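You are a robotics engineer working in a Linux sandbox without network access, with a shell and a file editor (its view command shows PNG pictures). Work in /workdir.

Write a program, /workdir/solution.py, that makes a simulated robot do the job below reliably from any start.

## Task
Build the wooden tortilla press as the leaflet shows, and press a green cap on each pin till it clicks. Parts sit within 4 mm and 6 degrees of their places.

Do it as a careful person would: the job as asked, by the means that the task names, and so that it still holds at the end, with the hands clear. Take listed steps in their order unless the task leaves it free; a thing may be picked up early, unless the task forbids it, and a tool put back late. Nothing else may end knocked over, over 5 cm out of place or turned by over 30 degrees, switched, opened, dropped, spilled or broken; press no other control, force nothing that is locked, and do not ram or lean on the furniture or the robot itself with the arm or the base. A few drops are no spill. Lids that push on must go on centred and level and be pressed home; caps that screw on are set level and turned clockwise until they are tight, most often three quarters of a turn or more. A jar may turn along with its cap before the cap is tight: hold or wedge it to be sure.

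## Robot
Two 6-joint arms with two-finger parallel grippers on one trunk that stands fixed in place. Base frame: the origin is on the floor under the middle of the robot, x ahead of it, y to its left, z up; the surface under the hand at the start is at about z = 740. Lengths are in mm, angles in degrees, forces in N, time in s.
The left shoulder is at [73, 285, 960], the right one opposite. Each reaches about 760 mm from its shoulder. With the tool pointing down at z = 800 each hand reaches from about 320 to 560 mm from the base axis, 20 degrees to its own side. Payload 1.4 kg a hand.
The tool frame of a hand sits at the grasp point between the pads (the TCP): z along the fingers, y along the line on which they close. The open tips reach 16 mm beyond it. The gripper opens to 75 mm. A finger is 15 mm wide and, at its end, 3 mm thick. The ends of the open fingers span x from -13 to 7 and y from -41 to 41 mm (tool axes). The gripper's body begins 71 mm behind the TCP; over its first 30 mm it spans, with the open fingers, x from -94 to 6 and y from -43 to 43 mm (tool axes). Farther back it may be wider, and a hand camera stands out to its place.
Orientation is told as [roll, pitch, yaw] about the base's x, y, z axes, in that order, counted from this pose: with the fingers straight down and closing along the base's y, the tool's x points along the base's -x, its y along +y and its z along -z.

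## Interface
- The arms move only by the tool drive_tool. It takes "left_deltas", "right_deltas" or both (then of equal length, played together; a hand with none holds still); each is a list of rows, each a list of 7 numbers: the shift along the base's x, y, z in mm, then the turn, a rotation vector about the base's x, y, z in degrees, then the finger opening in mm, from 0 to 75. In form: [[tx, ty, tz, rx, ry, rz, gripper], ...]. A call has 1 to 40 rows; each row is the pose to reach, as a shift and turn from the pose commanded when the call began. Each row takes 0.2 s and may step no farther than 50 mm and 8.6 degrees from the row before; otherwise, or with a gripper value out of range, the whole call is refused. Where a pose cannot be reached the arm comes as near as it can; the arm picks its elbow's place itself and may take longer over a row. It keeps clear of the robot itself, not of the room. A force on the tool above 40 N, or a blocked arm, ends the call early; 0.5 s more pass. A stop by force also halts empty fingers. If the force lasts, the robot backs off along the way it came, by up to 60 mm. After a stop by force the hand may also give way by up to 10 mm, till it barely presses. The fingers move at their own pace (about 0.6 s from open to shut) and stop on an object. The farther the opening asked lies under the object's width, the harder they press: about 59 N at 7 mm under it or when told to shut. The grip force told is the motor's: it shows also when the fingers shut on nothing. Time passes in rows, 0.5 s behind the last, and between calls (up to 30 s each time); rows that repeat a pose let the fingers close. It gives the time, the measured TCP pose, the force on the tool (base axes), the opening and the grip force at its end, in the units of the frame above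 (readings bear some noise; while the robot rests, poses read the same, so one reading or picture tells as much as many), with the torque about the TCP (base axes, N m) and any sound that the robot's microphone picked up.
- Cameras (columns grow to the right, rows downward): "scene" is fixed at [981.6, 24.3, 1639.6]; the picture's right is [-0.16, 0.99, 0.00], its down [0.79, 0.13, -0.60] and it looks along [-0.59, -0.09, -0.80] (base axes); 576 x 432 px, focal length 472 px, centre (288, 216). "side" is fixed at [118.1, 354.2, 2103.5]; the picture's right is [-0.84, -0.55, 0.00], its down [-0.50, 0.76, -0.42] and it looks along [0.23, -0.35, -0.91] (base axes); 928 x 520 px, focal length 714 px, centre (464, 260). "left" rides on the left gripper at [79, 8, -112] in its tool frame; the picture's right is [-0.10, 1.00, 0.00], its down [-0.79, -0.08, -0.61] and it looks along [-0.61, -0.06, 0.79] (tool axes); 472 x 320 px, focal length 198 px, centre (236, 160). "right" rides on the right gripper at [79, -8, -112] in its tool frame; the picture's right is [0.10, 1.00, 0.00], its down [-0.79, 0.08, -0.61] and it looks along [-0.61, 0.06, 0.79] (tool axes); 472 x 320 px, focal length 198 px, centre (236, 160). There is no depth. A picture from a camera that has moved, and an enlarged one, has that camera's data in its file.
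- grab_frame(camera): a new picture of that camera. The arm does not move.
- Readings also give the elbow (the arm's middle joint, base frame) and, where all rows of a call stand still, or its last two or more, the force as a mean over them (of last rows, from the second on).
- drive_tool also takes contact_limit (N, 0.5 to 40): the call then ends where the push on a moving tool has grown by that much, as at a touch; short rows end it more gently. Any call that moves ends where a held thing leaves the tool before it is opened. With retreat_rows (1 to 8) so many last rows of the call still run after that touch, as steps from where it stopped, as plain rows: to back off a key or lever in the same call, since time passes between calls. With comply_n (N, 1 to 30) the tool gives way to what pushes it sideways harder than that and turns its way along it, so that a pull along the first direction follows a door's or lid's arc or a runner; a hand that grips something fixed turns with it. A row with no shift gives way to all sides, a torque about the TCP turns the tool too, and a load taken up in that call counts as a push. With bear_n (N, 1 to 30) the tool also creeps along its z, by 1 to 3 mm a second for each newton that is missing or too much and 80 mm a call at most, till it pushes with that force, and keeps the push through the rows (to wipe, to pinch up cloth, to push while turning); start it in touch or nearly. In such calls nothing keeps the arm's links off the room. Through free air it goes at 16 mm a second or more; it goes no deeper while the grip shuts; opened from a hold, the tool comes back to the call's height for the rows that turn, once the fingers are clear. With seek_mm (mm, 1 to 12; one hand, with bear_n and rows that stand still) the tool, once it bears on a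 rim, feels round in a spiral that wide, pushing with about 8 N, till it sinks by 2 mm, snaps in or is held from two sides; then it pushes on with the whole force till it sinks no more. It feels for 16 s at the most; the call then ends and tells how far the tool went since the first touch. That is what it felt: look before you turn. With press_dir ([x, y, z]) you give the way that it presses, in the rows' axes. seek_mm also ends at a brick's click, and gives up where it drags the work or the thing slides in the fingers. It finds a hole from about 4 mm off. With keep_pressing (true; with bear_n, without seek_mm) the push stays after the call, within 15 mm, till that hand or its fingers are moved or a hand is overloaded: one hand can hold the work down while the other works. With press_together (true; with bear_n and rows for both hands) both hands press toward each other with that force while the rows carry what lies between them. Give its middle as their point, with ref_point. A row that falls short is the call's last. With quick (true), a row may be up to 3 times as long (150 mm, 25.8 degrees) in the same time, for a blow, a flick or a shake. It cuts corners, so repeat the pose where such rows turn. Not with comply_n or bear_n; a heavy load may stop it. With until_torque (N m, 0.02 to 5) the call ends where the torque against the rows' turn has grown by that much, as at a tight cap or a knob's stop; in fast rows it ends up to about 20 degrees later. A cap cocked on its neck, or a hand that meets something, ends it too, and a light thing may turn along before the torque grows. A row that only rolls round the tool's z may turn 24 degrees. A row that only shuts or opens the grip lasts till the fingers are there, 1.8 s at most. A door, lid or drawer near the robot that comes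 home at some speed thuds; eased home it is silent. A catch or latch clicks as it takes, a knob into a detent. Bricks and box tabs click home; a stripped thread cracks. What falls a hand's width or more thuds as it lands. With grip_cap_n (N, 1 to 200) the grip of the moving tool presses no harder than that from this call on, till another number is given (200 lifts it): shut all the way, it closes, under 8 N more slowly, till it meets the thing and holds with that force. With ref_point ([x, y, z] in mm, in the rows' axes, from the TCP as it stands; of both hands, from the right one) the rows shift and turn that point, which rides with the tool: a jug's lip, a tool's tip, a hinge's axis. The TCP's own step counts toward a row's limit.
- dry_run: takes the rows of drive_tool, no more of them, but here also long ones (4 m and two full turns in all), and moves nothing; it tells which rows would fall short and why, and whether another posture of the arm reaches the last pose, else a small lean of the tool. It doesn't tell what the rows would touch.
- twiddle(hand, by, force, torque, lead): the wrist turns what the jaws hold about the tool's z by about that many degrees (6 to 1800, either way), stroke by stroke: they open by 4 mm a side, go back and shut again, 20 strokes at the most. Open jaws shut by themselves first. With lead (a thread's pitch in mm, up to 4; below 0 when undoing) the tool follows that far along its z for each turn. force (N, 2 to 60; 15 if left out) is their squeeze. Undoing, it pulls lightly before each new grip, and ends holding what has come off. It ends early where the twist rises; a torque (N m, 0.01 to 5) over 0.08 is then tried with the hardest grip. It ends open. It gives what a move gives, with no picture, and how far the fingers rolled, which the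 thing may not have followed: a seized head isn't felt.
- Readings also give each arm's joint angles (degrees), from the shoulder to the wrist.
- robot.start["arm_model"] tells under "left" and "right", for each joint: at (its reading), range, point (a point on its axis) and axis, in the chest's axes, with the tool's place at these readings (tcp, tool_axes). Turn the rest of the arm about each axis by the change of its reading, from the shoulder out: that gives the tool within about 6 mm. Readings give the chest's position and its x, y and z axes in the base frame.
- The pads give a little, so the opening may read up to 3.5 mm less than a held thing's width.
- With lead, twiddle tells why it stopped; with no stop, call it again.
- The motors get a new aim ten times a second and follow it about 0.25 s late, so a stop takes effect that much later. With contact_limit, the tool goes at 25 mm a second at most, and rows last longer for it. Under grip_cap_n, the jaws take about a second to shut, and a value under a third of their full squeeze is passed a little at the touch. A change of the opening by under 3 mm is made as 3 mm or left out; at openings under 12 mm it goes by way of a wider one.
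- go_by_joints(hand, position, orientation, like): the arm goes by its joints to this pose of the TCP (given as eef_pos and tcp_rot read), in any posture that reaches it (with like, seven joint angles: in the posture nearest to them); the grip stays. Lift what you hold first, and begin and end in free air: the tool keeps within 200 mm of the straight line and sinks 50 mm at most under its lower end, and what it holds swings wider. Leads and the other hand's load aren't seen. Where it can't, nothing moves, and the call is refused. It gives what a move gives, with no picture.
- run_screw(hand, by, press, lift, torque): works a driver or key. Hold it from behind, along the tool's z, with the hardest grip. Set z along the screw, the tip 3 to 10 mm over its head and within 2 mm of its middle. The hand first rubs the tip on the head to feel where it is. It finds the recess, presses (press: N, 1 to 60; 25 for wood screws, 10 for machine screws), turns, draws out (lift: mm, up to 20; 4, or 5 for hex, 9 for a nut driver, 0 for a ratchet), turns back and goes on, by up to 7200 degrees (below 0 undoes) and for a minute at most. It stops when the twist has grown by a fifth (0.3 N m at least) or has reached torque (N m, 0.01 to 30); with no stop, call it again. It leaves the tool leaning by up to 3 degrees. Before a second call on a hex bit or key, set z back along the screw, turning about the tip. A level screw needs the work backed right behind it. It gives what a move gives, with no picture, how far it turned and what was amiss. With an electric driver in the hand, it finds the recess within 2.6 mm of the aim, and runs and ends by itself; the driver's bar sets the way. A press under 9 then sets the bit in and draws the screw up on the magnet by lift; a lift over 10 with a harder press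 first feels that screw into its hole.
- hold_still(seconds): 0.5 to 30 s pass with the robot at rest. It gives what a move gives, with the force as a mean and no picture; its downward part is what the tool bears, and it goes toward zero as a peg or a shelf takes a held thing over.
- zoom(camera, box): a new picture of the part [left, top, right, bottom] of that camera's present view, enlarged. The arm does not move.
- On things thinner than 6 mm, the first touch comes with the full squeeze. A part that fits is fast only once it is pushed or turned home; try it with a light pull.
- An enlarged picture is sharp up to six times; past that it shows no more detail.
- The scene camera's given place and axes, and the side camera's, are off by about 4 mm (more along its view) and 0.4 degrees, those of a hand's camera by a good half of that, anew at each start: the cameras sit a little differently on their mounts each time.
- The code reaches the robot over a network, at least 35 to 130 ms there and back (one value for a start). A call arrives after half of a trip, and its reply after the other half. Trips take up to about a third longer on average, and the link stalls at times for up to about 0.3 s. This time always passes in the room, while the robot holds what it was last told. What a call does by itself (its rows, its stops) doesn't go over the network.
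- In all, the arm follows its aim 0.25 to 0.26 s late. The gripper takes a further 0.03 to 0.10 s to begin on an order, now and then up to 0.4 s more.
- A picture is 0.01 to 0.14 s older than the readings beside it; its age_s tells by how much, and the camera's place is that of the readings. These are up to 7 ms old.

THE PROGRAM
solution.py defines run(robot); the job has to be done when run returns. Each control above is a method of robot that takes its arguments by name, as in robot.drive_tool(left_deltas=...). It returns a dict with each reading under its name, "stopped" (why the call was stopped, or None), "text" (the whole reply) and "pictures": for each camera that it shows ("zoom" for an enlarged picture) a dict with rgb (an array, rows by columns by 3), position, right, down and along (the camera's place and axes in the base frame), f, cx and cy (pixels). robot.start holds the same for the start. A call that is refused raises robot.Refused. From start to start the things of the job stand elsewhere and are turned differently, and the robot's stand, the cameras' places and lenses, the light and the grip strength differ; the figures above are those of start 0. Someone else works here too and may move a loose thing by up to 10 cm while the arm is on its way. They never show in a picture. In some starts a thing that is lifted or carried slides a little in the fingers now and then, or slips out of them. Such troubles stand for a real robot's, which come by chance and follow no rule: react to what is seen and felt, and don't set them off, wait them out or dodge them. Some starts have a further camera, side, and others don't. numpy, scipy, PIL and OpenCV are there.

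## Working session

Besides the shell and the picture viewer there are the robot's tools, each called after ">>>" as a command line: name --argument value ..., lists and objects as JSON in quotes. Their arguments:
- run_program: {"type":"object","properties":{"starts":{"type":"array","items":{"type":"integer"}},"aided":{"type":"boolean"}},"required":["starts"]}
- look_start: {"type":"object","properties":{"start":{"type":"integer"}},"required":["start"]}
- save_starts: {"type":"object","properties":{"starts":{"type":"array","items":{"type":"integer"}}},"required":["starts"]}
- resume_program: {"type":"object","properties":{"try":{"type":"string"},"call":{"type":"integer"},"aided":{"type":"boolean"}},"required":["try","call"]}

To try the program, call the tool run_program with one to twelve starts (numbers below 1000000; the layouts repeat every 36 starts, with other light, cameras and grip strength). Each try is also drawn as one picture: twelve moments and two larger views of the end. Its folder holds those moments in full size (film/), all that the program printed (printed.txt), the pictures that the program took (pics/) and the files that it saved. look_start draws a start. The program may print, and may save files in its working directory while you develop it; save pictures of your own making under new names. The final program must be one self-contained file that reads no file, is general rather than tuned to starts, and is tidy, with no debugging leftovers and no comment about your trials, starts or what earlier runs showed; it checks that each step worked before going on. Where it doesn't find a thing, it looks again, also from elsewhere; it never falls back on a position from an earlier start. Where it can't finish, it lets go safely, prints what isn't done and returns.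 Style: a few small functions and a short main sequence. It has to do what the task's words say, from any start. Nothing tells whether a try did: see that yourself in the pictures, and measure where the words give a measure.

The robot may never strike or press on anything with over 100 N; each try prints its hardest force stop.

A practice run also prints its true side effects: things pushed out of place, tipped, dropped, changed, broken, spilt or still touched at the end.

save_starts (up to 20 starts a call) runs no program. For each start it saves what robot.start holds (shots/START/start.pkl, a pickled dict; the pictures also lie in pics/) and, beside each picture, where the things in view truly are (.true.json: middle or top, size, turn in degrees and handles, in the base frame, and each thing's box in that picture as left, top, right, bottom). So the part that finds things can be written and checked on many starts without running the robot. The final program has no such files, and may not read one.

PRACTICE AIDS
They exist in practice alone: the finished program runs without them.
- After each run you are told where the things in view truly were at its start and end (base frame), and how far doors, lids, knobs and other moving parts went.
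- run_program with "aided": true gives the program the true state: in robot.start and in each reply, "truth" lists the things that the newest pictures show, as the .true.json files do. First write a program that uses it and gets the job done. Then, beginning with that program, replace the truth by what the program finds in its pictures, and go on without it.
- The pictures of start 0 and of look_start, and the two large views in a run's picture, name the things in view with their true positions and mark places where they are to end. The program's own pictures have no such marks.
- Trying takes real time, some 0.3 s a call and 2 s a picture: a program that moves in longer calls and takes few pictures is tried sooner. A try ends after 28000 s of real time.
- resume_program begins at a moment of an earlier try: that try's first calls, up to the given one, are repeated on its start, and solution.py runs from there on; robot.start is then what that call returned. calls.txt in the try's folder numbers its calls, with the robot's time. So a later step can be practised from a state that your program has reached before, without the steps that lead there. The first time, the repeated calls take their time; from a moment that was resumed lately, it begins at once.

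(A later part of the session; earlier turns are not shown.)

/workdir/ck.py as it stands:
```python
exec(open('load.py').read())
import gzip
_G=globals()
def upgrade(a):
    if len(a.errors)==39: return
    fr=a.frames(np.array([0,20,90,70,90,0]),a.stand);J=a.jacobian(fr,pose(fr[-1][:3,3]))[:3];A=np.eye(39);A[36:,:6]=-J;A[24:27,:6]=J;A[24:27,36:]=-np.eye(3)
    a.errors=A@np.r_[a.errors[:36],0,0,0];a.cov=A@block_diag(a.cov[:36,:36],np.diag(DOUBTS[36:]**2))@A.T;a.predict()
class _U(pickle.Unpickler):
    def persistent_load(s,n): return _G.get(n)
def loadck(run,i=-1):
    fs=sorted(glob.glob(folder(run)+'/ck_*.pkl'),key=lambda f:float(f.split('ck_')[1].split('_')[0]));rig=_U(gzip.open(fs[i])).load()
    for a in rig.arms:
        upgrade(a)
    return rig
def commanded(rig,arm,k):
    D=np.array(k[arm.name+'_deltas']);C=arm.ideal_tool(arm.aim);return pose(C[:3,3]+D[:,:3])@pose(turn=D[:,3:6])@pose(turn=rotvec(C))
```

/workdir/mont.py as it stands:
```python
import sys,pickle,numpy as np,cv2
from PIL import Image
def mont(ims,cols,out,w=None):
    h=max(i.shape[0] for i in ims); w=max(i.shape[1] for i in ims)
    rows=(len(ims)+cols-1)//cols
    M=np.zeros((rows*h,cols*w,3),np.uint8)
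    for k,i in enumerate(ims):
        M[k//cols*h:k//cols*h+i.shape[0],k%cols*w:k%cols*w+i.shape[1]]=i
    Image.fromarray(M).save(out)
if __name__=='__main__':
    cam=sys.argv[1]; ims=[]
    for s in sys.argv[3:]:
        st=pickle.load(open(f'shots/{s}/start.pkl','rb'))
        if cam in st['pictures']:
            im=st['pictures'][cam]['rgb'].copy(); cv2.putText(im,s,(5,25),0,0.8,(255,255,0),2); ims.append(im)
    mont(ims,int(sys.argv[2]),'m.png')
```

>>> run_program --starts '[182,184,185,190,191,193,196,198,200,202]' --aided true

```text
start 182: the program ran to its end; ended at 826 s after 636 calls; force stops 0; side effects: none; picture: runs/052_start182/film.png
truly, at the start (base frame, mm): short post middle [586.0, -381.0, 789.0], turned -8.0 degrees; short post middle [404.0, -429.0, 789.0], turned 36.0 degrees; tall post middle [368.0, -366.0, 802.0], turned 7.0 degrees; tall post middle [364.0, -212.0, 802.0], turned -78.0 degrees; press lid middle [533.0, 242.0, 775.0], turned 178.0 degrees; press lever middle [313.0, 11.0, 764.0], turned -72.0 degrees; hinge pin middle [435.0, -255.0, 762.0], turned -90.0 degrees; hinge pin middle [435.0, -325.0, 762.0], turned -90.0 degrees; pin cap middle [337.0, -255.0, 762.0], turned -90.0 degrees; pin cap middle [337.0, -325.0, 762.0], turned -90.0 degrees; tortilla press work board middle [427.0, -45.0, 753.0], turned -90.0 degrees; press bed middle [492.0, -45.0, 766.0], turned -90.0 degrees; folded teal t-shirt middle [413.0, -618.0, 771.0], turned -89.0 degrees; folded white t-shirt middle [411.0, -615.0, 750.0], turned -91.0 degrees
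truly, at the end (base frame, mm): short post middle [471.0, 67.0, 793.0], turned 90.0 degrees; short post middle [515.0, 67.0, 793.0], turned 90.0 degrees; tall post middle [471.0, -157.0, 806.0], turned 90.0 degrees; tall post middle [515.0, -157.0, 806.0], turned -90.0 degrees; press lid middle [492.0, -22.0, 803.0], turned -91.0 degrees; press lever middle [494.0, -34.0, 838.0], turned -90.0 degrees; hinge pin middle [492.0, 67.0, 812.0], turned -90.0 degrees; hinge pin middle [491.0, -157.0, 838.0], turned -91.0 degrees; pin cap middle [533.0, -158.0, 838.0], turned -90.0 degrees; pin cap middle [534.0, 67.0, 812.0], turned -90.0 degrees; folded teal t-shirt middle [413.0, -618.0, 771.0], turned -89.0 degrees; folded white t-shirt middle [411.0, -615.0, 750.0], turned -91.0 degrees

start 184: the program ran to its end; ended at 788 s after 617 calls; force stops 0; side effects: none; picture: runs/052_start184/film.png
truly, at the start (base frame, mm): short post middle [453.0, -222.0, 789.0], turned -161.0 degrees; short post middle [266.0, 117.0, 789.0], turned 48.0 degrees; tall post middle [606.0, 5.0, 790.0], turned 2.0 degrees; tall post middle [413.0, -237.0, 802.0], turned -94.0 degrees; press lid middle [477.0, 441.0, 775.0], turned -90.0 degrees; press lever middle [337.0, 227.0, 764.0], turned -90.0 degrees; hinge pin middle [435.0, -55.0, 762.0], turned -90.0 degrees; hinge pin middle [435.0, -125.0, 762.0], turned -90.0 degrees; pin cap middle [337.0, -55.0, 762.0], turned -90.0 degrees; pin cap middle [337.0, -125.0, 762.0], turned -90.0 degrees; tortilla press work board middle [427.0, 155.0, 753.0], turned -90.0 degrees; press bed middle [492.0, 155.0, 766.0], turned -90.0 degrees; folded teal t-shirt middle [413.0, -418.0, 771.0], turned -89.0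 degrees; folded white t-shirt middle [411.0, -415.0, 750.0], turned -91.0 degrees
truly, at the end (base frame, mm): short post middle [471.0, 267.0, 793.0], turned -90.0 degrees; short post middle [514.0, 267.0, 794.0], turned 90.0 degrees; tall post middle [471.0, 43.0, 806.0], turned 90.0 degrees; tall post middle [515.0, 43.0, 806.0], turned -90.0 degrees; press lid middle [493.0, 179.0, 803.0], turned -90.0 degrees; press lever middle [494.0, 165.0, 838.0], turned -90.0 degrees; hinge pin middle [491.0, 267.0, 812.0], turned -89.0 degrees; hinge pin middle [491.0, 42.0, 838.0], turned -90.0 degrees; pin cap middle [533.0, 42.0, 838.0], turned -88.0 degrees; pin cap middle [533.0, 268.0, 812.0], turned -89.0 degrees; folded teal t-shirt middle [413.0, -418.0, 771.0], turned -89.0 degrees; folded white t-shirt middle [411.0, -415.0, 750.0], turned -91.0 degrees; tortilla press work board middle [427.0, 155.0, 753.0], turned -90.0 degrees; press bed middle [492.0, 155.0, 766.0], turned -90.0 degrees

start 185: the program crashed; ended at 11 s after 8 calls; force stops 0; side effects: none; picture: runs/052_start185/film.png
truly, at the start (base frame, mm): short post middle [507.0, -373.0, 789.0], turned 159.0 degrees; short post middle [444.0, -377.0, 789.0], turned -133.0 degrees; tall post middle [710.0, -242.0, 747.0], turned -63.0 degrees; tall post middle [343.0, -320.0, 802.0], turned -5.0 degrees; press lid middle [597.0, 281.0, 775.0], turned 90.0 degrees; press lever middle [348.0, -4.0, 764.0], turned -95.0 degrees; hinge pin middle [485.0, -205.0, 762.0], turned -90.0 degrees; hinge pin middle [485.0, -275.0, 762.0], turned -90.0 degrees; pin cap middle [386.0, -205.0, 762.0], turned -90.0 degrees; pin cap middle [386.0, -275.0, 762.0], turned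 -90.0 degrees; tortilla press work board middle [477.0, 5.0, 753.0], turned -90.0 degrees; press bed middle [542.0, 5.0, 766.0], turned -90.0 degrees; folded teal t-shirt middle [463.0, -568.0, 771.0], turned -89.0 degrees; folded white t-shirt middle [461.0, -565.0, 750.0], turned -91.0 degrees
truly, at the end (base frame, mm): short post middle [507.0, -373.0, 789.0], turned 159.0 degrees; short post middle [444.0, -377.0, 789.0], turned -133.0 degrees; tall post middle [710.0, -242.0, 747.0], turned -63.0 degrees; tall post middle [343.0, -320.0, 802.0], turned -5.0 degrees; press lid middle [597.0, 281.0, 775.0], turned 90.0 degrees; press lever middle [348.0, -4.0, 764.0], turned -95.0 degrees; hinge pin middle [485.0, -205.0, 762.0], turned -90.0 degrees; hinge pin middle [485.0, -275.0, 762.0], turned -90.0 degrees; pin cap middle [386.0, -205.0, 762.0], turned -90.0 degrees; pin cap middle [386.0, -275.0, 762.0], turned -90.0 degrees; folded teal t-shirt middle [463.0, -568.0, 771.0], turned -89.0 degrees; folded white t-shirt middle [461.0, -565.0, 750.0], turned -91.0 degrees
side camera masked
GAVE UP the press bed is not to be seen
Traceback (most recent call last):
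  File "solution.py", line 2043, in run
    def run(robot): _run(robot if type(robot).__name__=='Replay' else _Logged(robot))
                    ~~~~^^^^^^^^^^^^^^^^^^^^^^^^^^^^^^^^^^^^^^^^^^^^^^^^^^^^^^^^^^^^^
  File "solution.py", line 1984, in run
    _run0(robot)
    ~~~~~^^^^^^^
  File "solution.py", line 1979, in run
    tidy_up(rig,([j for j in rig.jobs if not j.part] or rig.jobs)[0]);note('END')
    ~~~~~~~^^^^^^^^^^^^^^^^^^^^^^^^^^^^^^^^^^^^^^^^^^^^^^^^^^^^^^^^^^
  File "solution.py", line 1967, in tidy_up
    slide_board(rig, STILL)
    ~~~~~~~~~~~^^^^^^^^^^^^
  File "solution.py", line 1804, in slide_board
    if norm(to_go()) < 28:
            ~~~~~^^
  File "solution.py", line 1802, in to_go
    return carry(rig.table.T, [shift])[0] - rig.stage.T[:3, 3]
                 ^^^^^^^^^^^
AttributeError: 'NoneType' object has no attribute 'T'

start 190: the program ran to its end; ended at 927 s after 789 calls; force stops 0; side effects: none; picture: runs/052_start190/film.png
truly, at the start (base frame, mm): short post middle [397.0, -374.0, 789.0], turned 154.0 degrees; short post middle [441.0, -379.0, 789.0], turned -101.0 degrees; tall post middle [579.0, -247.0, 756.0], turned -106.0 degrees; tall post middle [561.0, -403.0, 790.0], turned -177.0 degrees; press lid middle [396.0, 283.0, 775.0], turned 95.0 degrees; press lever middle [260.0, -12.0, 764.0], turned 103.0 degrees; hinge pin middle [385.0, -205.0, 762.0], turned -90.0 degrees; hinge pin middle [385.0, -275.0, 762.0], turned -90.0 degrees; pin cap middle [286.0, -205.0, 762.0], turned -90.0 degrees; pin cap middle [286.0, -275.0, 762.0], turned -90.0 degrees; tortilla press work board middle [377.0, 5.0, 753.0], turned -90.0 degrees; press bed middle [442.0, 5.0, 766.0], turned -90.0 degrees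; folded teal t-shirt middle [363.0, -568.0, 771.0], turned -89.0 degrees; folded white t-shirt middle [361.0, -565.0, 750.0], turned -91.0 degrees; leaflet middle [677.0, 90.0, 873.0], turned -90.0 degrees
truly, at the end (base frame, mm): short post middle [464.0, 117.0, 793.0], turned -90.0 degrees; short post middle [421.0, 117.0, 793.0], turned -90.0 degrees; tall post middle [421.0, -107.0, 806.0], turned -90.0 degrees; tall post middle [464.0, -107.0, 806.0], turned -90.0 degrees; press lid middle [442.0, 30.0, 803.0], turned -90.0 degrees; press lever middle [443.0, 16.0, 838.0], turned -90.0 degrees; hinge pin middle [441.0, -108.0, 838.0], turned -90.0 degrees; hinge pin middle [442.0, 117.0, 812.0], turned -90.0 degrees; pin cap middle [483.0, -108.0, 838.0], turned -90.0 degrees; pin cap middle [483.0, 117.0, 812.0], turned -90.0 degrees; folded teal t-shirt middle [363.0, -568.0, 771.0], turned -89.0 degrees; folded white t-shirt middle [361.0, -565.0, 750.0], turned -91.0 degrees; yellow t-shirt middle [610.0, -551.0, 768.0], its own corners (two of the hem, then the upper outer ends) [[547.0, -533.0, 742.0], [575.0, -620.0, 742.0], [606.0, -647.0, 741.0], [566.0, -469.0, 741.0]], the middle of its top edge [709.0, -572.0, 742.0], 20% lying open
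lid: the lid is not where it should be

start 191: the program ran to its end; ended at 1029 s after 686 calls; force stops 0; side effects: none; picture: runs/052_start191/film.png
truly, at the start (base frame, mm): short post middle [339.0, -207.0, 789.0], turned -14.0 degrees; short post middle [695.0, -513.0, 747.0], turned -141.0 degrees; tall post middle [347.0, -300.0, 802.0], turned -132.0 degrees; tall post middle [655.0, -299.0, 790.0], turned -130.0 degrees; press lid middle [570.0, 212.0, 775.0], turned 10.0 degrees; press lever middle [391.0, 92.0, 764.0], turned 93.0 degrees; hinge pin middle [485.0, -305.0, 762.0], turned -90.0 degrees; hinge pin middle [485.0, -375.0, 762.0], turned -90.0 degrees; pin cap middle [386.0, -305.0, 762.0], turned -90.0 degrees; pin cap middle [386.0, -375.0, 762.0], turned -90.0 degrees; tortilla press work board middle [477.0, -95.0, 753.0], turned -90.0 degrees; press bed middle [542.0, -95.0, 766.0], turned -90.0 degrees; folded teal t-shirt middle [463.0, -668.0, 771.0], turned -89.0 degrees; folded white t-shirt middle [461.0, -665.0, 750.0], turned -91.0 degrees
truly, at the end (base frame, mm): short post middle [565.0, 15.0, 793.0], turned 90.0 degrees; short post middle [521.0, 15.0, 793.0], turned -90.0 degrees; tall post middle [566.0, -209.0, 806.0], turned -90.0 degrees; tall post middle [522.0, -210.0, 806.0], turned -90.0 degrees; press lid middle [541.0, -73.0, 803.0], turned -91.0 degrees; press lever middle [544.0, -88.0, 838.0], turned -90.0 degrees; hinge pin middle [543.0, -210.0, 838.0], turned -90.0 degrees; hinge pin middle [542.0, 16.0, 812.0], turned -90.0 degrees; pin cap middle [584.0, 16.0, 812.0], turned -90.0 degrees; pin cap middle [584.0, -210.0, 838.0], turned -89.0 degrees; folded teal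 t-shirt middle [463.0, -668.0, 771.0], turned -89.0 degrees; folded white t-shirt middle [461.0, -665.0, 750.0], turned -91.0 degrees
lever: stopped in row 6 (left hand): the held thing left the tool; the commanded pose is now the measured one
cap: the fingers missed their hold
cap: the fingers missed their hold

start 193: the program ran to its end; ended at 1281 s after 1081 calls; force stops 0; side effects: none; picture: runs/052_start193/film.png
truly, at the start (base frame, mm): short post middle [333.0, -228.0, 789.0], turned -10.0 degrees; short post middle [291.0, 108.0, 789.0], turned -151.0 degrees; tall post middle [379.0, 146.0, 802.0], turned 86.0 degrees; tall post middle [281.0, -170.0, 802.0], turned -97.0 degrees; press lid middle [529.0, 434.0, 775.0], turned 159.0 degrees; press lever middle [279.0, 283.0, 764.0], turned -91.0 degrees; hinge pin middle [435.0, -55.0, 762.0], turned -90.0 degrees; hinge pin middle [435.0, -125.0, 762.0], turned -90.0 degrees; pin cap middle [336.0, -55.0, 762.0], turned -90.0 degrees; pin cap middle [336.0, -125.0, 762.0], turned -90.0 degrees; tortilla press work board middle [427.0, 155.0, 753.0], turned -90.0 degrees; press bed middle [492.0, 155.0, 766.0], turned -90.0 degrees; folded teal t-shirt middle [413.0, -418.0, 771.0], turned -89.0 degrees; folded white t-shirt middle [411.0, -415.0, 750.0], turned -91.0 degrees
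truly, at the end (base frame, mm): short post middle [471.0, 267.0, 793.0], turned 91.0 degrees; short post middle [514.0, 267.0, 793.0], turned -90.0 degrees; tall post middle [515.0, 43.0, 806.0], turned 90.0 degrees; tall post middle [471.0, 42.0, 806.0], turned -90.0 degrees; press lid middle [493.0, 178.0, 803.0], turned -90.0 degrees; press lever middle [493.0, 165.0, 838.0], turned -90.0 degrees; hinge pin middle [492.0, 42.0, 838.0], turned -90.0 degrees; hinge pin middle [491.0, 267.0, 812.0], turned -88.0 degrees; pin cap middle [533.0, 42.0, 838.0], turned -90.0 degrees; pin cap middle [532.0, 268.0, 812.0], turned -88.0 degrees; folded teal t-shirt middle [413.0, -418.0, 771.0], turned -89.0 degrees; folded white t-shirt middle [411.0, -415.0, 750.0], turned -91.0 degrees; tortilla press work board middle [427.0, 155.0, 753.0], turned -90.0 degrees; press bed middle [492.0, 155.0, 766.0], turned -90.0 degrees
lid: the lid does not go in
lid: the lid does not go in

start 196: the program ran to its end; ended at 1769 s after 1446 calls; force stops 0; side effects: none; picture: runs/052_start196/film.png
truly, at the start (base frame, mm): short post middle [489.0, -297.0, 789.0], turned 10.0 degrees; short post middle [581.0, -225.0, 789.0], turned -21.0 degrees; tall post middle [311.0, -294.0, 802.0], turned 155.0 degrees; tall post middle [495.0, -338.0, 802.0], turned 167.0 degrees; press lid middle [409.0, 341.0, 775.0], turned 162.0 degrees; press lever middle [316.0, 76.0, 764.0], turned 103.0 degrees; hinge pin middle [435.0, -155.0, 762.0], turned -90.0 degrees; hinge pin middle [435.0, -225.0, 762.0], turned -90.0 degrees; pin cap middle [336.0, -155.0, 762.0], turned -90.0 degrees; pin cap middle [336.0, -225.0, 762.0], turned -90.0 degrees;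 tortilla press work board middle [427.0, 55.0, 753.0], turned -90.0 degrees; press bed middle [492.0, 55.0, 766.0], turned -90.0 degrees; folded teal t-shirt middle [413.0, -518.0, 771.0], turned -89.0 degrees; folded white t-shirt middle [411.0, -515.0, 750.0], turned -91.0 degrees
truly, at the end (base frame, mm): short post middle [470.0, 167.0, 793.0], turned 90.0 degrees; short post middle [514.0, 167.0, 793.0], turned -90.0 degrees; tall post middle [514.0, -57.0, 806.0], turned 90.0 degrees; tall post middle [471.0, -58.0, 806.0], turned -90.0 degrees; press lid middle [491.0, 79.0, 803.0], turned -90.0 degrees; press lever middle [493.0, 65.0, 838.0], turned -90.0 degrees; hinge pin middle [491.0, 168.0, 812.0], turned -90.0 degrees; hinge pin middle [491.0, -58.0, 838.0], turned -90.0 degrees; pin cap middle [532.0, 168.0, 812.0], turned -90.0 degrees; pin cap middle [533.0, -58.0, 838.0], turned -90.0 degrees; folded teal t-shirt middle [413.0, -518.0, 771.0], turned -89.0 degrees; folded white t-shirt middle [411.0, -515.0, 750.0], turned -91.0 degrees
side camera masked
lid: the lid is not where it should be
lid: the lid does not go in
lid: the lid does not go in
lid: the lid does not go in
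lid: the lid does not go in
lid: the lid does not go in

start 198: the program ran to its end; ended at 1007 s after 648 calls; force stops 0; side effects: none; picture: runs/052_start198/film.png
truly, at the start (base frame, mm): short post middle [618.0, -101.0, 747.0], turned 87.0 degrees; short post middle [310.0, 298.0, 789.0], turned 95.0 degrees; tall post middle [237.0, 136.0, 802.0], turned 178.0 degrees; tall post middle [292.0, 200.0, 802.0], turned -69.0 degrees; press lid middle [427.0, 590.0, 775.0], turned -90.0 degrees; press lever middle [261.0, 372.0, 764.0], turned 94.0 degrees; hinge pin middle [385.0, 95.0, 762.0], turned -90.0 degrees; hinge pin middle [385.0, 25.0, 762.0], turned -90.0 degrees; pin cap middle [287.0, 95.0, 762.0], turned -90.0 degrees; pin cap middle [287.0, 25.0, 762.0], turned -90.0 degrees; folded teal t-shirt middle [363.0, -268.0, 771.0], turned -89.0 degrees; folded white t-shirt middle [361.0, -265.0, 750.0], turned -91.0 degrees; tortilla press work board middle [377.0, 305.0, 753.0], turned -90.0 degrees; press bed middle [442.0, 305.0, 766.0], turned -90.0 degrees; yellow t-shirt middle [610.0, -251.0, 768.0], its own corners (two of the hem, then the upper outer ends) [[547.0, -233.0, 742.0], [576.0, -320.0, 742.0], [606.0, -347.0, 741.0], [566.0, -169.0, 741.0]], the middle of its top edge [710.0, -272.0, 742.0], 20% lying open
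truly, at the end (base frame, mm): short post middle [413.0, 429.0, 793.0], turned -88.0 degrees; short post middle [457.0, 430.0, 794.0], turned 92.0 degrees; tall post middle [421.0, 205.0, 806.0], turned -88.0 degrees; tall post middle [465.0, 206.0, 806.0], turned -88.0 degrees; press lid middle [439.0, 342.0, 803.0], turned -88.0 degrees; press lever middle [440.0, 329.0, 838.0], turned -88.0 degrees; hinge pin middle [441.0, 205.0, 838.0], turned -89.0 degrees; hinge pin middle [434.0, 430.0, 812.0], turned -88.0 degrees; pin cap middle [483.0, 206.0, 838.0], turned -88.0 degrees; pin cap middle [291.0, 33.0, 762.0], turned -88.0 degrees; folded teal t-shirt middle [363.0, -268.0, 771.0], turned -89.0 degrees; tortilla press work board middle [373.0, 315.0, 753.0], turned -88.0 degrees; press bed middle [439.0, 317.0, 766.0], turned -88.0 degrees; folded white t-shirt middle [361.0, -265.0, 750.0], turned -91.0 degrees
side camera masked
cap: no way to back the pin
cap: no way to back the pin
cap: no way to back the pin
cap: no way to back the pin
cap: no way to back the pin
cap: no way to back the pin
cap: no way to back the pin
cap: no way to back the pin
cap: no way to back the pin
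cap: no way to back the pin
GAVE UP the cap could not be fitted

start 200: the program ran to its end; ended at 877 s after 623 calls; force stops 0; side effects: none; picture: runs/052_start200/film.png
truly, at the start (base frame, mm): short post middle [316.0, -287.0, 789.0], turned 101.0 degrees; short post middle [323.0, -211.0, 789.0], turned -62.0 degrees; tall post middle [549.0, -412.0, 802.0], turned -76.0 degrees; tall post middle [655.0, -342.0, 790.0], turned 85.0 degrees; press lid middle [568.0, 269.0, 775.0], turned -32.0 degrees; press lever middle [390.0, 29.0, 764.0], turned 83.0 degrees; hinge pin middle [485.0, -255.0, 762.0], turned -90.0 degrees; hinge pin middle [485.0, -325.0, 762.0], turned -90.0 degrees; pin cap middle [386.0, -255.0, 762.0], turned -90.0 degrees; pin cap middle [386.0, -325.0, 762.0], turned -90.0 degrees; tortilla press work board middle [477.0, -45.0, 753.0], turned -90.0 degrees; press bed middle [542.0, -45.0, 766.0], turned -90.0 degrees
truly, at the end (base frame, mm): short post middle [521.0, 67.0, 794.0], turned 90.0 degrees; short post middle [565.0, 67.0, 794.0], turned -90.0 degrees; tall post middle [565.0, -157.0, 806.0], turned -90.0 degrees; tall post middle [521.0, -157.0, 806.0], turned 90.0 degrees; press lid middle [545.0, -21.0, 803.0], turned -90.0 degrees; press lever middle [544.0, -34.0, 838.0], turned -90.0 degrees; hinge pin middle [542.0, 68.0, 812.0], turned -90.0 degrees; hinge pin middle [541.0, -158.0, 838.0], turned -90.0 degrees; pin cap middle [583.0, -158.0, 838.0], turned -90.0 degrees; pin cap middle [583.0, 68.0, 813.0], turned -91.0 degrees; folded teal t-shirt middle [463.0, -618.0, 771.0], turned -89.0 degrees; folded white t-shirt middle [461.0, -615.0, 750.0], turned -91.0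 degrees
lever: stopped in row 8 (right hand): the held thing left the tool; the commanded pose is now the measured one

start 202: the program ran to its end; ended at 1033 s after 828 calls; force stops 0; side effects: none; picture: runs/052_start202/film.png
truly, at the start (base frame, mm): short post middle [349.0, -359.0, 789.0], turned 147.0 degrees; short post middle [518.0, -354.0, 789.0], turned 46.0 degrees; tall post middle [702.0, -313.0, 747.0], turned 104.0 degrees; tall post middle [425.0, -347.0, 802.0], turned 104.0 degrees; press lid middle [576.0, 308.0, 775.0], turned -117.0 degrees; press lever middle [342.0, 74.0, 764.0], turned 96.0 degrees; hinge pin middle [485.0, -205.0, 762.0], turned -90.0 degrees; hinge pin middle [485.0, -275.0, 762.0], turned -90.0 degrees; pin cap middle [386.0, -205.0, 762.0], turned -90.0 degrees; pin cap middle [386.0, -275.0, 762.0], turned -90.0 degrees; tortilla press work board middle [477.0, 5.0, 753.0], turned -90.0 degrees; press bed middle [542.0, 5.0, 766.0], turned -90.0 degrees; folded teal t-shirt middle [463.0, -568.0, 771.0], turned -89.0 degrees; folded white t-shirt middle [461.0, -565.0, 750.0], turned -91.0 degrees
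truly, at the end (base frame, mm): short post middle [521.0, 117.0, 793.0], turned 90.0 degrees; short post middle [565.0, 117.0, 794.0], turned 90.0 degrees; tall post middle [521.0, -107.0, 806.0], turned 90.0 degrees; tall post middle [565.0, -107.0, 806.0], turned 90.0 degrees; press lid middle [541.0, 28.0, 803.0], turned -91.0 degrees; press lever middle [544.0, 16.0, 838.0], turned -90.0 degrees; hinge pin middle [542.0, 117.0, 812.0], turned -91.0 degrees; hinge pin middle [541.0, -107.0, 838.0], turned -91.0 degrees; pin cap middle [583.0, -108.0, 838.0], turned -91.0 degrees; pin cap middle [583.0, 117.0, 813.0], turned -92.0 degrees; folded teal t-shirt middle [463.0, -568.0, 771.0], turned -89.0 degrees; folded white t-shirt middle [461.0, -565.0, 750.0], turned -91.0 degrees
lid: stopped in row 10 (right hand): the arm was blocked; the commanded pose is now the measured one
```

```bash
cd /workdir && cp -r lib lib_v10 && ls runs/052_start185 runs/052_start185/pics && cat runs/052_start185/notes.txt && cat runs/052_start185/calls.txt && cat pics.py && cat lib/c_vision.py
```

```text
runs/052_start185:
calls.txt
film
film.png
log.pkl
notes.txt
pics
printed.txt
solution.py

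runs/052_start185/pics:
000_left.json
000_left.png
000_right.json
000_right.png
000_scene.json
000_scene.png
000_side.json
000_side.png
002_scene.json
002_scene.png
004_scene.json
004_scene.png
006_scene.json
006_scene.png
6 GAVE UP the press bed is not to be seen
1 3.1 s drive_tool
2 3.2 s grab_frame
3 5.1 s drive_tool
4 5.2 s grab_frame
5 7.4 s drive_tool
6 7.5 s grab_frame
7 9.4 s drive_tool
8 11.1 s drive_tool
import sys
from logtools import *
from mont import mont
# usage: pics.py run cols call...   montage of the pictures of these calls
s,L=readlog(sys.argv[1]);ims=[]
for a in sys.argv[3:]:
    lo,hi=(a.split('-')*2)[:2]
    for i in range(int(lo),int(hi)+1):
        r=L[i-1][2]
        for k,p in ({} if isinstance(r,str) else r.get('pictures') or {}).items():
            im=cv2.imread(p['file'])[...,::-1];im=cv2.resize(im,(400,int(400*im.shape[0]/im.shape[1]))).copy();cv2.putText(im,f'{i} {L[i-1][1].get("camera")}',(4,18),0,.6,(255,255,0),2);ims.append(im)
mont(ims,int(sys.argv[2]),'m.png')
# ---------------------------------------------------------------- measuring in pictures

class Body:
    """A thing or a camera with its pose and that pose's covariance; a held thing rides on a hand's camera."""

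    def __init__(self, name, shape=None, local=None, cov=None):
        self.name, self.shape, self.local, self.cov, self.parent = name, shape, local, cov, None

    @property
    def T(self):
        return self.local if self.parent is None else self.parent.T @ self.local

    def attach(self, parent):
        T = self.T
        self.parent, self.local = parent, T if parent is None else inv(parent.T) @ T


class View:
    """A picture, with the camera that took it and the solids that hid things from it then."""

    def __init__(self, picture, camera, blockers=()):
        self.camera, self.blockers, self.rgb = camera, list(blockers), picture['rgb']
        self.f, self.centre = picture['f'], np.array([picture['cx'], picture['cy']])
        self.told_place, self.size = np.array(picture['position']), np.array(self.rgb.shape[1::-1])
        self.image = cv2.GaussianBlur(self.rgb.astype(np.float32), (0, 0), 0.7)

    def project(self, points):
        x, y, z = (inv(self.camera.T)[:3, :3] @ points.T).astype(np.float32) + np.float32(inv(self.camera.T)[:3, 3:])
        depth = np.maximum(z, 1)
        return np.array([self.f * x / depth + self.centre[0], self.f * y / depth + self.centre[1]]).T, depth

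    def holds(self, pixels, depth, border=5):
        (u, v), (width, height) = pixels.T, self.size - border
        return (u > border) & (v > border) & (u < width) & (v < height) & (depth > 20)


def first_hit(eye, points, bodies, shrink=0.0):
    """For each ray from the eye, at which share of the way to its point it first meets one of the bodies."""
    share, ways = np.full(len(points), np.inf), unit(points - eye)
    for body in bodies:
        T = inv(body.T)
        start = T[:3, :3] @ eye + T[:3, 3]
        towards = (body.shape.middle - start) @ T[:3, :3]
        rays = np.flatnonzero((ways @ towards) ** 2 > towards @ towards - body.shape.half @ body.shape.half)
        if len(rays):
            slowness = 1 / (T[:3, :3] @ (points[rays] - eye).T + 1e-9)
            boxes = body.shape.boxes + np.array([[shrink], [-shrink]]) - start
            a, b = (boxes[:, k].T[..., None] * slowness[:, None] for k in (0, 1))
            near, far = functools.reduce(np.maximum, np.minimum(a, b)), functools.reduce(np.minimum, np.maximum(a, b))
            share[rays] = np.minimum(share[rays], np.where((near < far) & (near > 0), near, np.inf).min(0))
    return share


def outline(view, body, chosen=slice(None)):
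    """Where the body's rounded edges show: world points, pixels, depths, normals in the picture, blur in mm."""
    shape, T, camera = body.shape, body.T, view.camera.T
    points = carry(T, shape.points[chosen])
    along, outward = shape.along[chosen] @ T[:3, :3].T, shape.outward[chosen] @ T[:3, :3].T
    across = np.cross(along, unit(points - camera[:3, 3]))
    slant = norm(across, axis=1)
    across = unit(across)
    facing = np.sum(outward * np.cross(along, across), 1)
    crease = facing > shape.opening[chosen] + 1e-6
    side = np.where(np.sum(across * outward, 1, keepdims=True) < 0, -across, across)
    points = points + np.where(crease[:, None], outward, side) * shape.radius[chosen, None]
    shows = (facing >= -shape.opening[chosen]) & (slant > 0.2)
    return points, *view.project(points), unit(across @ camera[:3, :2]), crease * shape.radius[chosen] / 2, shows


def visible_edges(view, body, solids, spacing=5):
    """Numbers of the body's edge points that the view shows, a few pixels apart."""
    points, pixels, depth, _, _, shows = outline(view, body)
    chosen = np.flatnonzero(shows & view.holds(pixels, depth))
    cell = (pixels[chosen] // spacing).astype(int) @ (1, 1000) + body.shape.edge[chosen] * 1000000
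    chosen = chosen[np.unique(cell, return_index=True)[1]]
    return chosen[first_hit(view.camera.T[:3, 3], points[chosen], solids + view.blockers, 0.7) > 1]


def edge_peaks(view, pixels, normals, reach, most=6):
    """Offsets and strengths of the clearest changes of colour across each expected edge."""
    offsets = np.arange(-reach - 1, reach + 1.1, 0.5)
    line = pixels[:, None] + offsets[:, None] * normals[:, None] - 0.5
    beside = (normals[:, ::-1] * (-1.5, 1.5))[:, None]
    colours = sum(cv2.remap(view.image, np.float32(line + k * beside), None, cv2.INTER_LINEAR,
                            borderMode=cv2.BORDER_REPLICATE) for k in (-1, 0, 1)) / 3
    change = (colours[:, 2:] - colours[:, :-2]) / (cv2.blur(colours, (13, 1))[:, 1:-1] + 12)
    grey = change.mean(-1)
    strength = np.sqrt(grey ** 2 + 3 * ((change - grey[..., None]) ** 2).sum(-1))
    before, here, after = strength[:, :-2], strength[:, 1:-1], strength[:, 2:]
    peak = np.where((here > before) & (here >= after) & (here > 0.025), here, 0)
    where = offsets[2:-2] + np.clip((before - after) / np.minimum(before - 2 * here + after, -1e-9), -2, 2) / 4
    best = np.argsort(-peak, 1)[:, :most]
    peak = np.take_along_axis(peak, best, 1)
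    return np.take_along_axis(where, best, 1), peak / (peak + 0.12)


def measure(view, body, solids, free, prior, doubt):
    """The body's edge points in a view: how they move with the free poses, and where edges lie near them."""
    chosen = visible_edges(view, body, solids)
    if not len(chosen):
        return None
    points, pixels, depth, normals, blur, _ = outline(view, body, chosen)
    pull = np.c_[normals, -np.sum((pixels - view.centre) * normals, 1) / view.f] * (view.f / depth)[:, None]
    pull = pull @ view.camera.T[:3, :3].T
    slopes = np.zeros((len(chosen), len(free), 6))
    for mover, sign in ((body, 1), (body.parent, 1), (view.camera, -1)):
        if mover in free:
            R, origin = mover.T[:3, :3], mover.T[:3, 3]
            slopes[:, free.index(mover)] += sign * np.c_[pull @ R, np.cross(points - origin, pull) @ R * RAD]
    slopes = slopes.reshape(len(chosen), -1)
    noise = np.hypot(0.6, (0.15 + blur) * view.f / depth)
    width = np.sqrt(np.sum(slopes @ prior * slopes, 1))
    offsets, strengths = edge_peaks(view, pixels, normals, int(np.clip(2.5 * np.median(np.hypot(noise, doubt * width)) + 1, 3, 40)))
    edge = body.shape.edge[chosen]
    weight = 1 / (1 + np.bincount(edge)[edge] / 6)
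    return slopes, offsets, strengths, noise, width, weight


def fit(views, bodies, free, solids=None, doubts=(1, 0.3, 0.05)):
    """Adjusts the free poses till the bodies' edges lie on those in the views.

    Returns, for each view and body, how well each edge point agrees with the picture.
    """
    prior, starts = block_diag(*[b.cov for b in free]), [b.local for b in free]
    state = np.zeros(len(prior))
    for doubt in doubts:
        found = {(v, b): m for v in views for b in bodies
                 if (m := measure(v, b, solids or bodies, free, prior, doubt))}
        if not found:
            return {}
        slopes, offsets, strengths, noise, width, weight = map(np.concatenate, zip(*found.values()))
        step = np.zeros(len(prior))
        for share in np.linspace(doubt, doubt * 0.3, 8):
            sigma = np.hypot(noise, share * width)
            votes = strengths * np.exp(-0.5 * ((offsets - (slopes @ step)[:, None]) / sigma[:, None]) ** 2)
            votes /= votes.sum(1, keepdims=True) + 0.08
            agreed = votes.sum(1)
            trust = weight / np.hypot(noise, share * width / 3) ** 2
            information = (slopes.T * (agreed * trust)) @ slopes + inv(prior)
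            step = np.linalg.solve(information, slopes.T @ (trust * (votes * offsets).sum(1)) - inv(prior) @ state)
        state += step
        for body, start, change in zip(free, starts, state.reshape(-1, 6)):
            body.local = nudge(start, change)
    for k, body in enumerate(free):
        body.cov = inv(information)[6 * k:6 * k + 6, 6 * k:6 * k + 6]
    pieces = np.split(agreed, np.cumsum([len(m[0]) for m in found.values()])[:-1])
    return dict(zip(found, pieces))


def agreement(found, body):
    """The share of the body's expected edges that the pictures bear out, and their number."""
    agreed = np.concatenate([[]] + [piece for key, piece in found.items() if key[1] is body])
    return agreed.sum() / (len(agreed) + 1e-3), len(agreed)


# ---------------------------------------------------------------- searching in pictures

def edge_maps(view, normals, blur, mask=1):
    """For each direction across an edge, how clearly such an edge passes near each pixel."""
    logs = np.log(view.image + 12)
    grey = logs.mean(-1, keepdims=True)
    logs = np.dstack([grey, (logs - grey) * 1.7])
    dx, dy = cv2.Sobel(logs, -1, 1, 0) / 4, cv2.Sobel(logs, -1, 0, 1) / 4
    xx, xy, yy = (np.einsum('ijk,ijk->ij', a, b) * mask for a, b in ((dx, dx), (dx, dy), (dy, dy)))
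    maps = []
    for u, v in normals:
        lead = np.maximum((xx - yy) * (u * u - v * v) + 4 * xy * u * v, 0) / (u * u + v * v + 1e-6) / np.sqrt(xx + yy + 1e-6)
        clear = cv2.dilate(np.float32(lead / (lead + 0.1)), np.ones((2 * int(blur - 0.3) + 1,) * 2))
        maps.append(cv2.GaussianBlur(clear, (0, 0), 0.7 * blur))
    return maps


def swivel(view, bodies):
    """Turns the view's camera, within its doubt, to where the bodies' edges agree best with the picture."""
    found = [outline(view, body, visible_edges(view, body, bodies, 12)) for body in bodies]
    points, normals = (np.vstack([f[k] for f in found]) for k in (0, 3))
    if len(points) < 20:
        return
    local = carry(inv(view.camera.T), points)
    span = 2.5 * np.sqrt(np.diag(view.camera.cov)[3:] + np.diag(view.camera.cov)[:3].max() / (np.median(local[:, 2]) * RAD) ** 2)
    pitch = 2.5 / view.f / RAD
    turns = grid(*(np.arange(-np.ceil(s / p), np.ceil(s / p) + 1) * p for s, p in zip(span, (pitch, pitch, 2.5 * pitch))))
    seen = np.float32(local) @ np.float32(pose(turn=turns)[:, :3, :3])
    pixels = np.clip(view.f * seen[..., :2] / seen[..., 2:] + view.centre, 0, view.size - 1).astype(int)
    direction = np.round(np.arctan2(normals[:, 1], normals[:, 0]) * 8 / np.pi).astype(int) % 8
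    scores = np.array(edge_maps(view, spin(Z, np.arange(8) * 22.5)[:, :2, 0], 2))[direction, pixels[..., 1], pixels[..., 0]].mean(1)
    view.camera.local = view.camera.local @ pose(turn=turns[scores.argmax()])
```

```bash
cd /workdir && grep -nE "SETBACK|CHECKPOINT|GAVE|STOPPED|restless|board|TEXT|slide|rack|brace|JOB cap" runs/052_start198/notes.txt | cut -c1-200 | head -70
```

```text
36:83 CHECKPOINT tall post 138.8
79:193 CHECKPOINT short post 261.4
98:221 CHECKPOINT tall post 296.7
141:297 CHECKPOINT short post 420.5
154:322   restless [-1.8  0.4 -2.4]
176:369 CHECKPOINT lid 500.6
205:408 CHECKPOINT pin 562.8
237:474 CHECKPOINT lever 640.3
269:512 brace left [ 0.8  0.5 -0.4] [-0.   0.6  0.8] [ 45.9  28.5 129.1  -0.5 158.    3.2]
274:529 CHECKPOINT pin 746.1
275:529 JOB cap (40.2, -112, 86.3) 0
286:540 brace left [ 0.9  0.2 -0.5] [0.  0.9 0.4] [ 36.4  11.2 152.4 -36.1 130.6   1.8]
306:570 TEXT ['heard: snap']
312:581 CHECKPOINT cap 856.1
313:581 JOB cap (40.2, 112, 61.3) 0
314:581 rack right [-0.   7.6  6.8  1. ] [ 0.   0.6 -0.8]
316:592   board [0.2 0.  0.  0.  0.  0. ] [-1.8 -4.5 -0. ] 0.88
317:592   slide 15 82.8 [ 5.4  3.  -0.6  0.4 -0.4  0.3]
318:594   board [ 0.2  0.   0.   0.   0.  -0. ] [-0.1 -0.2  0. ] 0.87
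319:594   slide 16.5 82.94 [ 5.5  3.  -0.9  0.4 -0.4  0.3]
320:596   board [ 0.1 -0.1 -0.   0.   0.   0. ] [ 0.  -0.1 -0. ] 0.87
321:596   slide 18.0 82.94 [ 5.5  2.9 -0.8  0.4 -0.4  0.3]
322:598   board [ 0.  -0.1 -0.   0.  -0.   0. ] [-0.1 -0.1 -0. ] 0.87
323:598   slide 19.5 82.79 [ 5.5  3.  -0.8  0.4 -0.4  0.3]
324:600   board [-0.5 -0.8 -0.   0.  -0.  -0.1] [-1. -1.  0.] 0.87
325:600   slide 21.0 82.72 [ 5.7  3.  -1.   0.1 -0.2  0.3]
326:602   board [-0.9 -1.2 -0.   0.   0.  -0.1] [-0.4 -0.5  0. ] 0.87
327:602   slide 22.5 81.86 [ 5.7  2.9 -1.1  0.1 -0.2  0.3]
328:604   board [ -7.8 -10.2  -0.    0.    0.   -0.8] [-8.4 -8.5 -0. ] 0.86
329:604   slide 24.0 81.31 [ 4.9  2.1 -0.4 -1.7  1.8  1.3]
330:606   board [-10.6 -13.4  -0.    0.   -0.   -1.1] [-4.1 -4.4 -0. ] 0.83
331:606   slide 24.0 69.9 [ 6.   2.2 -0.8 -0.8  0.3  0.7]
332:608   board [-17.4 -22.7  -0.    0.   -0.   -1.7] [-8.9 -9.1  0. ] 0.74
333:608   slide 24.0 65.66 [ 5.5  1.9 -0.4 -1.9  1.7  1.4]
334:610   board [-24.  -31.5  -0.    0.   -0.   -2.4] [-9.1 -9.3 -0. ] 0.65
335:610   slide 24.0 54.22 [ 5.8  2.1 -0.3 -1.6  1.8  1.3]
336:612   board [-30.5 -39.5  -0.    0.   -0.   -3. ] [-8.3 -8.7 -0. ] 0.64
337:612   slide 24.0 43.2 [ 6.2  1.8 -0.4 -1.5  1.6  1.2]
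338:614   board [-33.6 -42.8  -0.    0.   -0.   -3.3] [-4.5 -3.9 -0. ] 0.63
339:614   slide 24.0 32.94 [ 6.7  2.2 -0.5 -0.7  0.5  0.6]
340:616   board [-41.1 -52.1  -0.    0.   -0.   -4. ] [-9.6 -9.4  0. ] 0.64
341:616   slide 24.0 28.44 [ 6.4  1.7 -0.4 -1.7  2.   1.2]
342:618   board [-45.  -56.2  -0.    0.   -0.   -4.3] [-5.5 -4.8 -0. ] 0.63
343:618   slide 24.0 16.48 [ 6.9  1.9 -0.6 -0.8  0.8  0.7]
344:620   board [-49.6 -62.3  -0.    0.   -0.   -4.8] [-6.5 -6.   0. ] 0.63
345:620   slide 24.0 10.8 [ 6.5  2.2 -0.6 -1.   1.2  0.7]
346:624   board [-49.6 -62.   -0.    0.   -0.   -4.8] [0. 0. 0.] 0.63
347:624 SETBACK no way to back the pin
348:624 JOB cap (40.2, 112, 61.3) 1
349:624 SETBACK no way to back the pin
350:624 JOB cap (40.2, 112, 61.3) 2
351:624 SETBACK no way to back the pin
352:624 JOB cap (40.2, 112, 61.3) 3
353:624 SETBACK no way to back the pin
354:624 JOB cap (40.2, 112, 61.3) 4
355:624 SETBACK no way to back the pin
356:624 JOB cap (40.2, 112, 61.3) 5
357:624 SETBACK no way to back the pin
358:624 JOB cap (40.2, 112, 61.3) 6
359:624 SETBACK no way to back the pin
360:624 JOB cap (40.2, 112, 61.3) 7
361:624 SETBACK no way to back the pin
362:624 JOB cap (40.2, 112, 61.3) 8
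363:624 SETBACK no way to back the pin
364:624 JOB cap (40.2, 112, 61.3) 9
365:624 SETBACK no way to back the pin
366:624 GAVE UP the cap could not be fitted
367:625 rack left [-0.  20.6  7.4  1. ] [-0.  -0.3 -0.9]
369:635   board [-49.4 -62.2  -0.    0.   -0.   -4.8] [ 1.9  4.2 -0. ] 0.67
370:635   slide 15 79.35 [ 4.4  1.5 -1.2 -0.4  0.3  0.2]
```

```bash
cd /workdir && python3 -c "
import cv2,numpy as np
a=[cv2.imread('runs/052_start185/pics/%03d_scene.png'%k) for k in (0,2,4,6)]
cv2.imwrite('m.png',np.vstack([np.hstack(a[:2]),np.hstack(a[2:])]))"; cat runs/052_start185/pics/002_scene.json; cat t74.py | head -60; cat rp.py
```

```text
{"position": [152.1, 709.3, 1388.9], "right": [-0.8829, -0.4696, 0.0], "down": [-0.2473, 0.465, -0.8501], "along": [0.3991, -0.7505, -0.5267], "f": 564.6, "cx": 288.0, "cy": 216.0, "age_s": 0.043}# replay from a checkpoint, printing the state after each drive:  t74.py run ck upto from [show calls]
exec(open('ck.py').read())
run=sys.argv[1];rig=loadck(run,int(sys.argv[2]));R=rig.robot=Loose(run,int(sys.argv[3]));R.rig=rig;R.i=rig.calls;first=int(sys.argv[4])
show=[int(x) for x in sys.argv[5].split(',')] if len(sys.argv)>5 else [];ims=[]
np.set_printoptions(precision=1,suppress=True,linewidth=220)
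def note(*a):
    if R.i>=first and ("confirm" in str(a[0]) or "sounded" in str(a[0])): print(R.i,*[round(float(x),2) if isinstance(x,(float,np.floating)) else x for x in a[:6]])
_d=Rig.drive
def drive(s,paths,**k):
    _d(s,paths,**k)
    if R.i>=first:
        for arm in paths:
            sol=arm.solids();near=sorted((float(clearance([Body('',b.shape,b.T[None])],[t])[0]),n,t.name) for n,b in zip(('hand','upper','fore','wrist','cam'),sol) for t in s.obstacles(arm))[:2]
            print(R.i,arm.name[0],'q',arm.q,'aim-q',arm.aim-arm.q,'F',np.array(R.last[arm.name+'_force']),[(round(a,1),b,c) for a,b,c in near])
Rig.drive=drive
_obs=observe
def observe(rig,views,parts=()):
    f=_obs(rig,views,parts)
    if R.i in show: ims.extend(draw(v,[rig.stage,*parts],2,[rig.stage]+rig.placed()) for v in views[1:])
    return f
jobs=leaflet_steps()
for j in jobs: j.part=next(o.part for o in rig.jobs if o.place==j.place)
try: complete(rig,next_job(rig,jobs))
except EndOfLog as e: print(e)
if ims: cv2.imwrite('m.png',np.vstack([np.hstack([cv2.resize(i,(700,480),interpolation=cv2.INTER_AREA) for i in (ims+[ims[0]*0])[k:k+2]]) for k in range(0,len(ims),2)])[...,::-1])
# exact replay of a (resumed) run with the solution of that run:  exec after setting run, upto
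import sys,pickle,glob,json,time,os
from logtools import *
from mont import mont
run_=sys.argv[1];upto=int(sys.argv[2])
NOTES='/dev/null'
src=(glob.glob(folder(run_)+'/solution.py')+['solution.py'])[0] if not os.environ.get('NEW') else 'solution.py'
exec(compile(open(src).read(),src,'exec'))
np.set_printoptions(precision=1,suppress=True,linewidth=220)
R=Replay(run_);first=int(open(folder(run_)+'/notes.txt').readline().split()[0]) if R.start['time']>.3 else 0;R.upto=upto-first
def now(): return R.i+first
def truth(name):
    for n,k,r in R.L[R.i-1::-1]:
        th=not isinstance(r,str) and r.get('truth')
        if th:
            th=th['things'] if isinstance(th,dict) else th;f=[t for t in th if name in t['name']]
            if f: return np.array([t['centre'] for t in f])
def draw(v,bodies,sc=1,solids=None):
    im=cv2.resize(v.rgb,None,fx=sc,fy=sc,interpolation=cv2.INTER_CUBIC)
    for b in bodies:
        k=visible_edges(v,b,solids or bodies);u=(outline(v,b,k)[1]*sc).astype(int);[cv2.circle(im,(int(a),int(b)),1,(0,255,255),-1) for a,b in u]
    return im
def go():
    try: run(R)
    except EndOfLog as e: print('end',now(),e)
```

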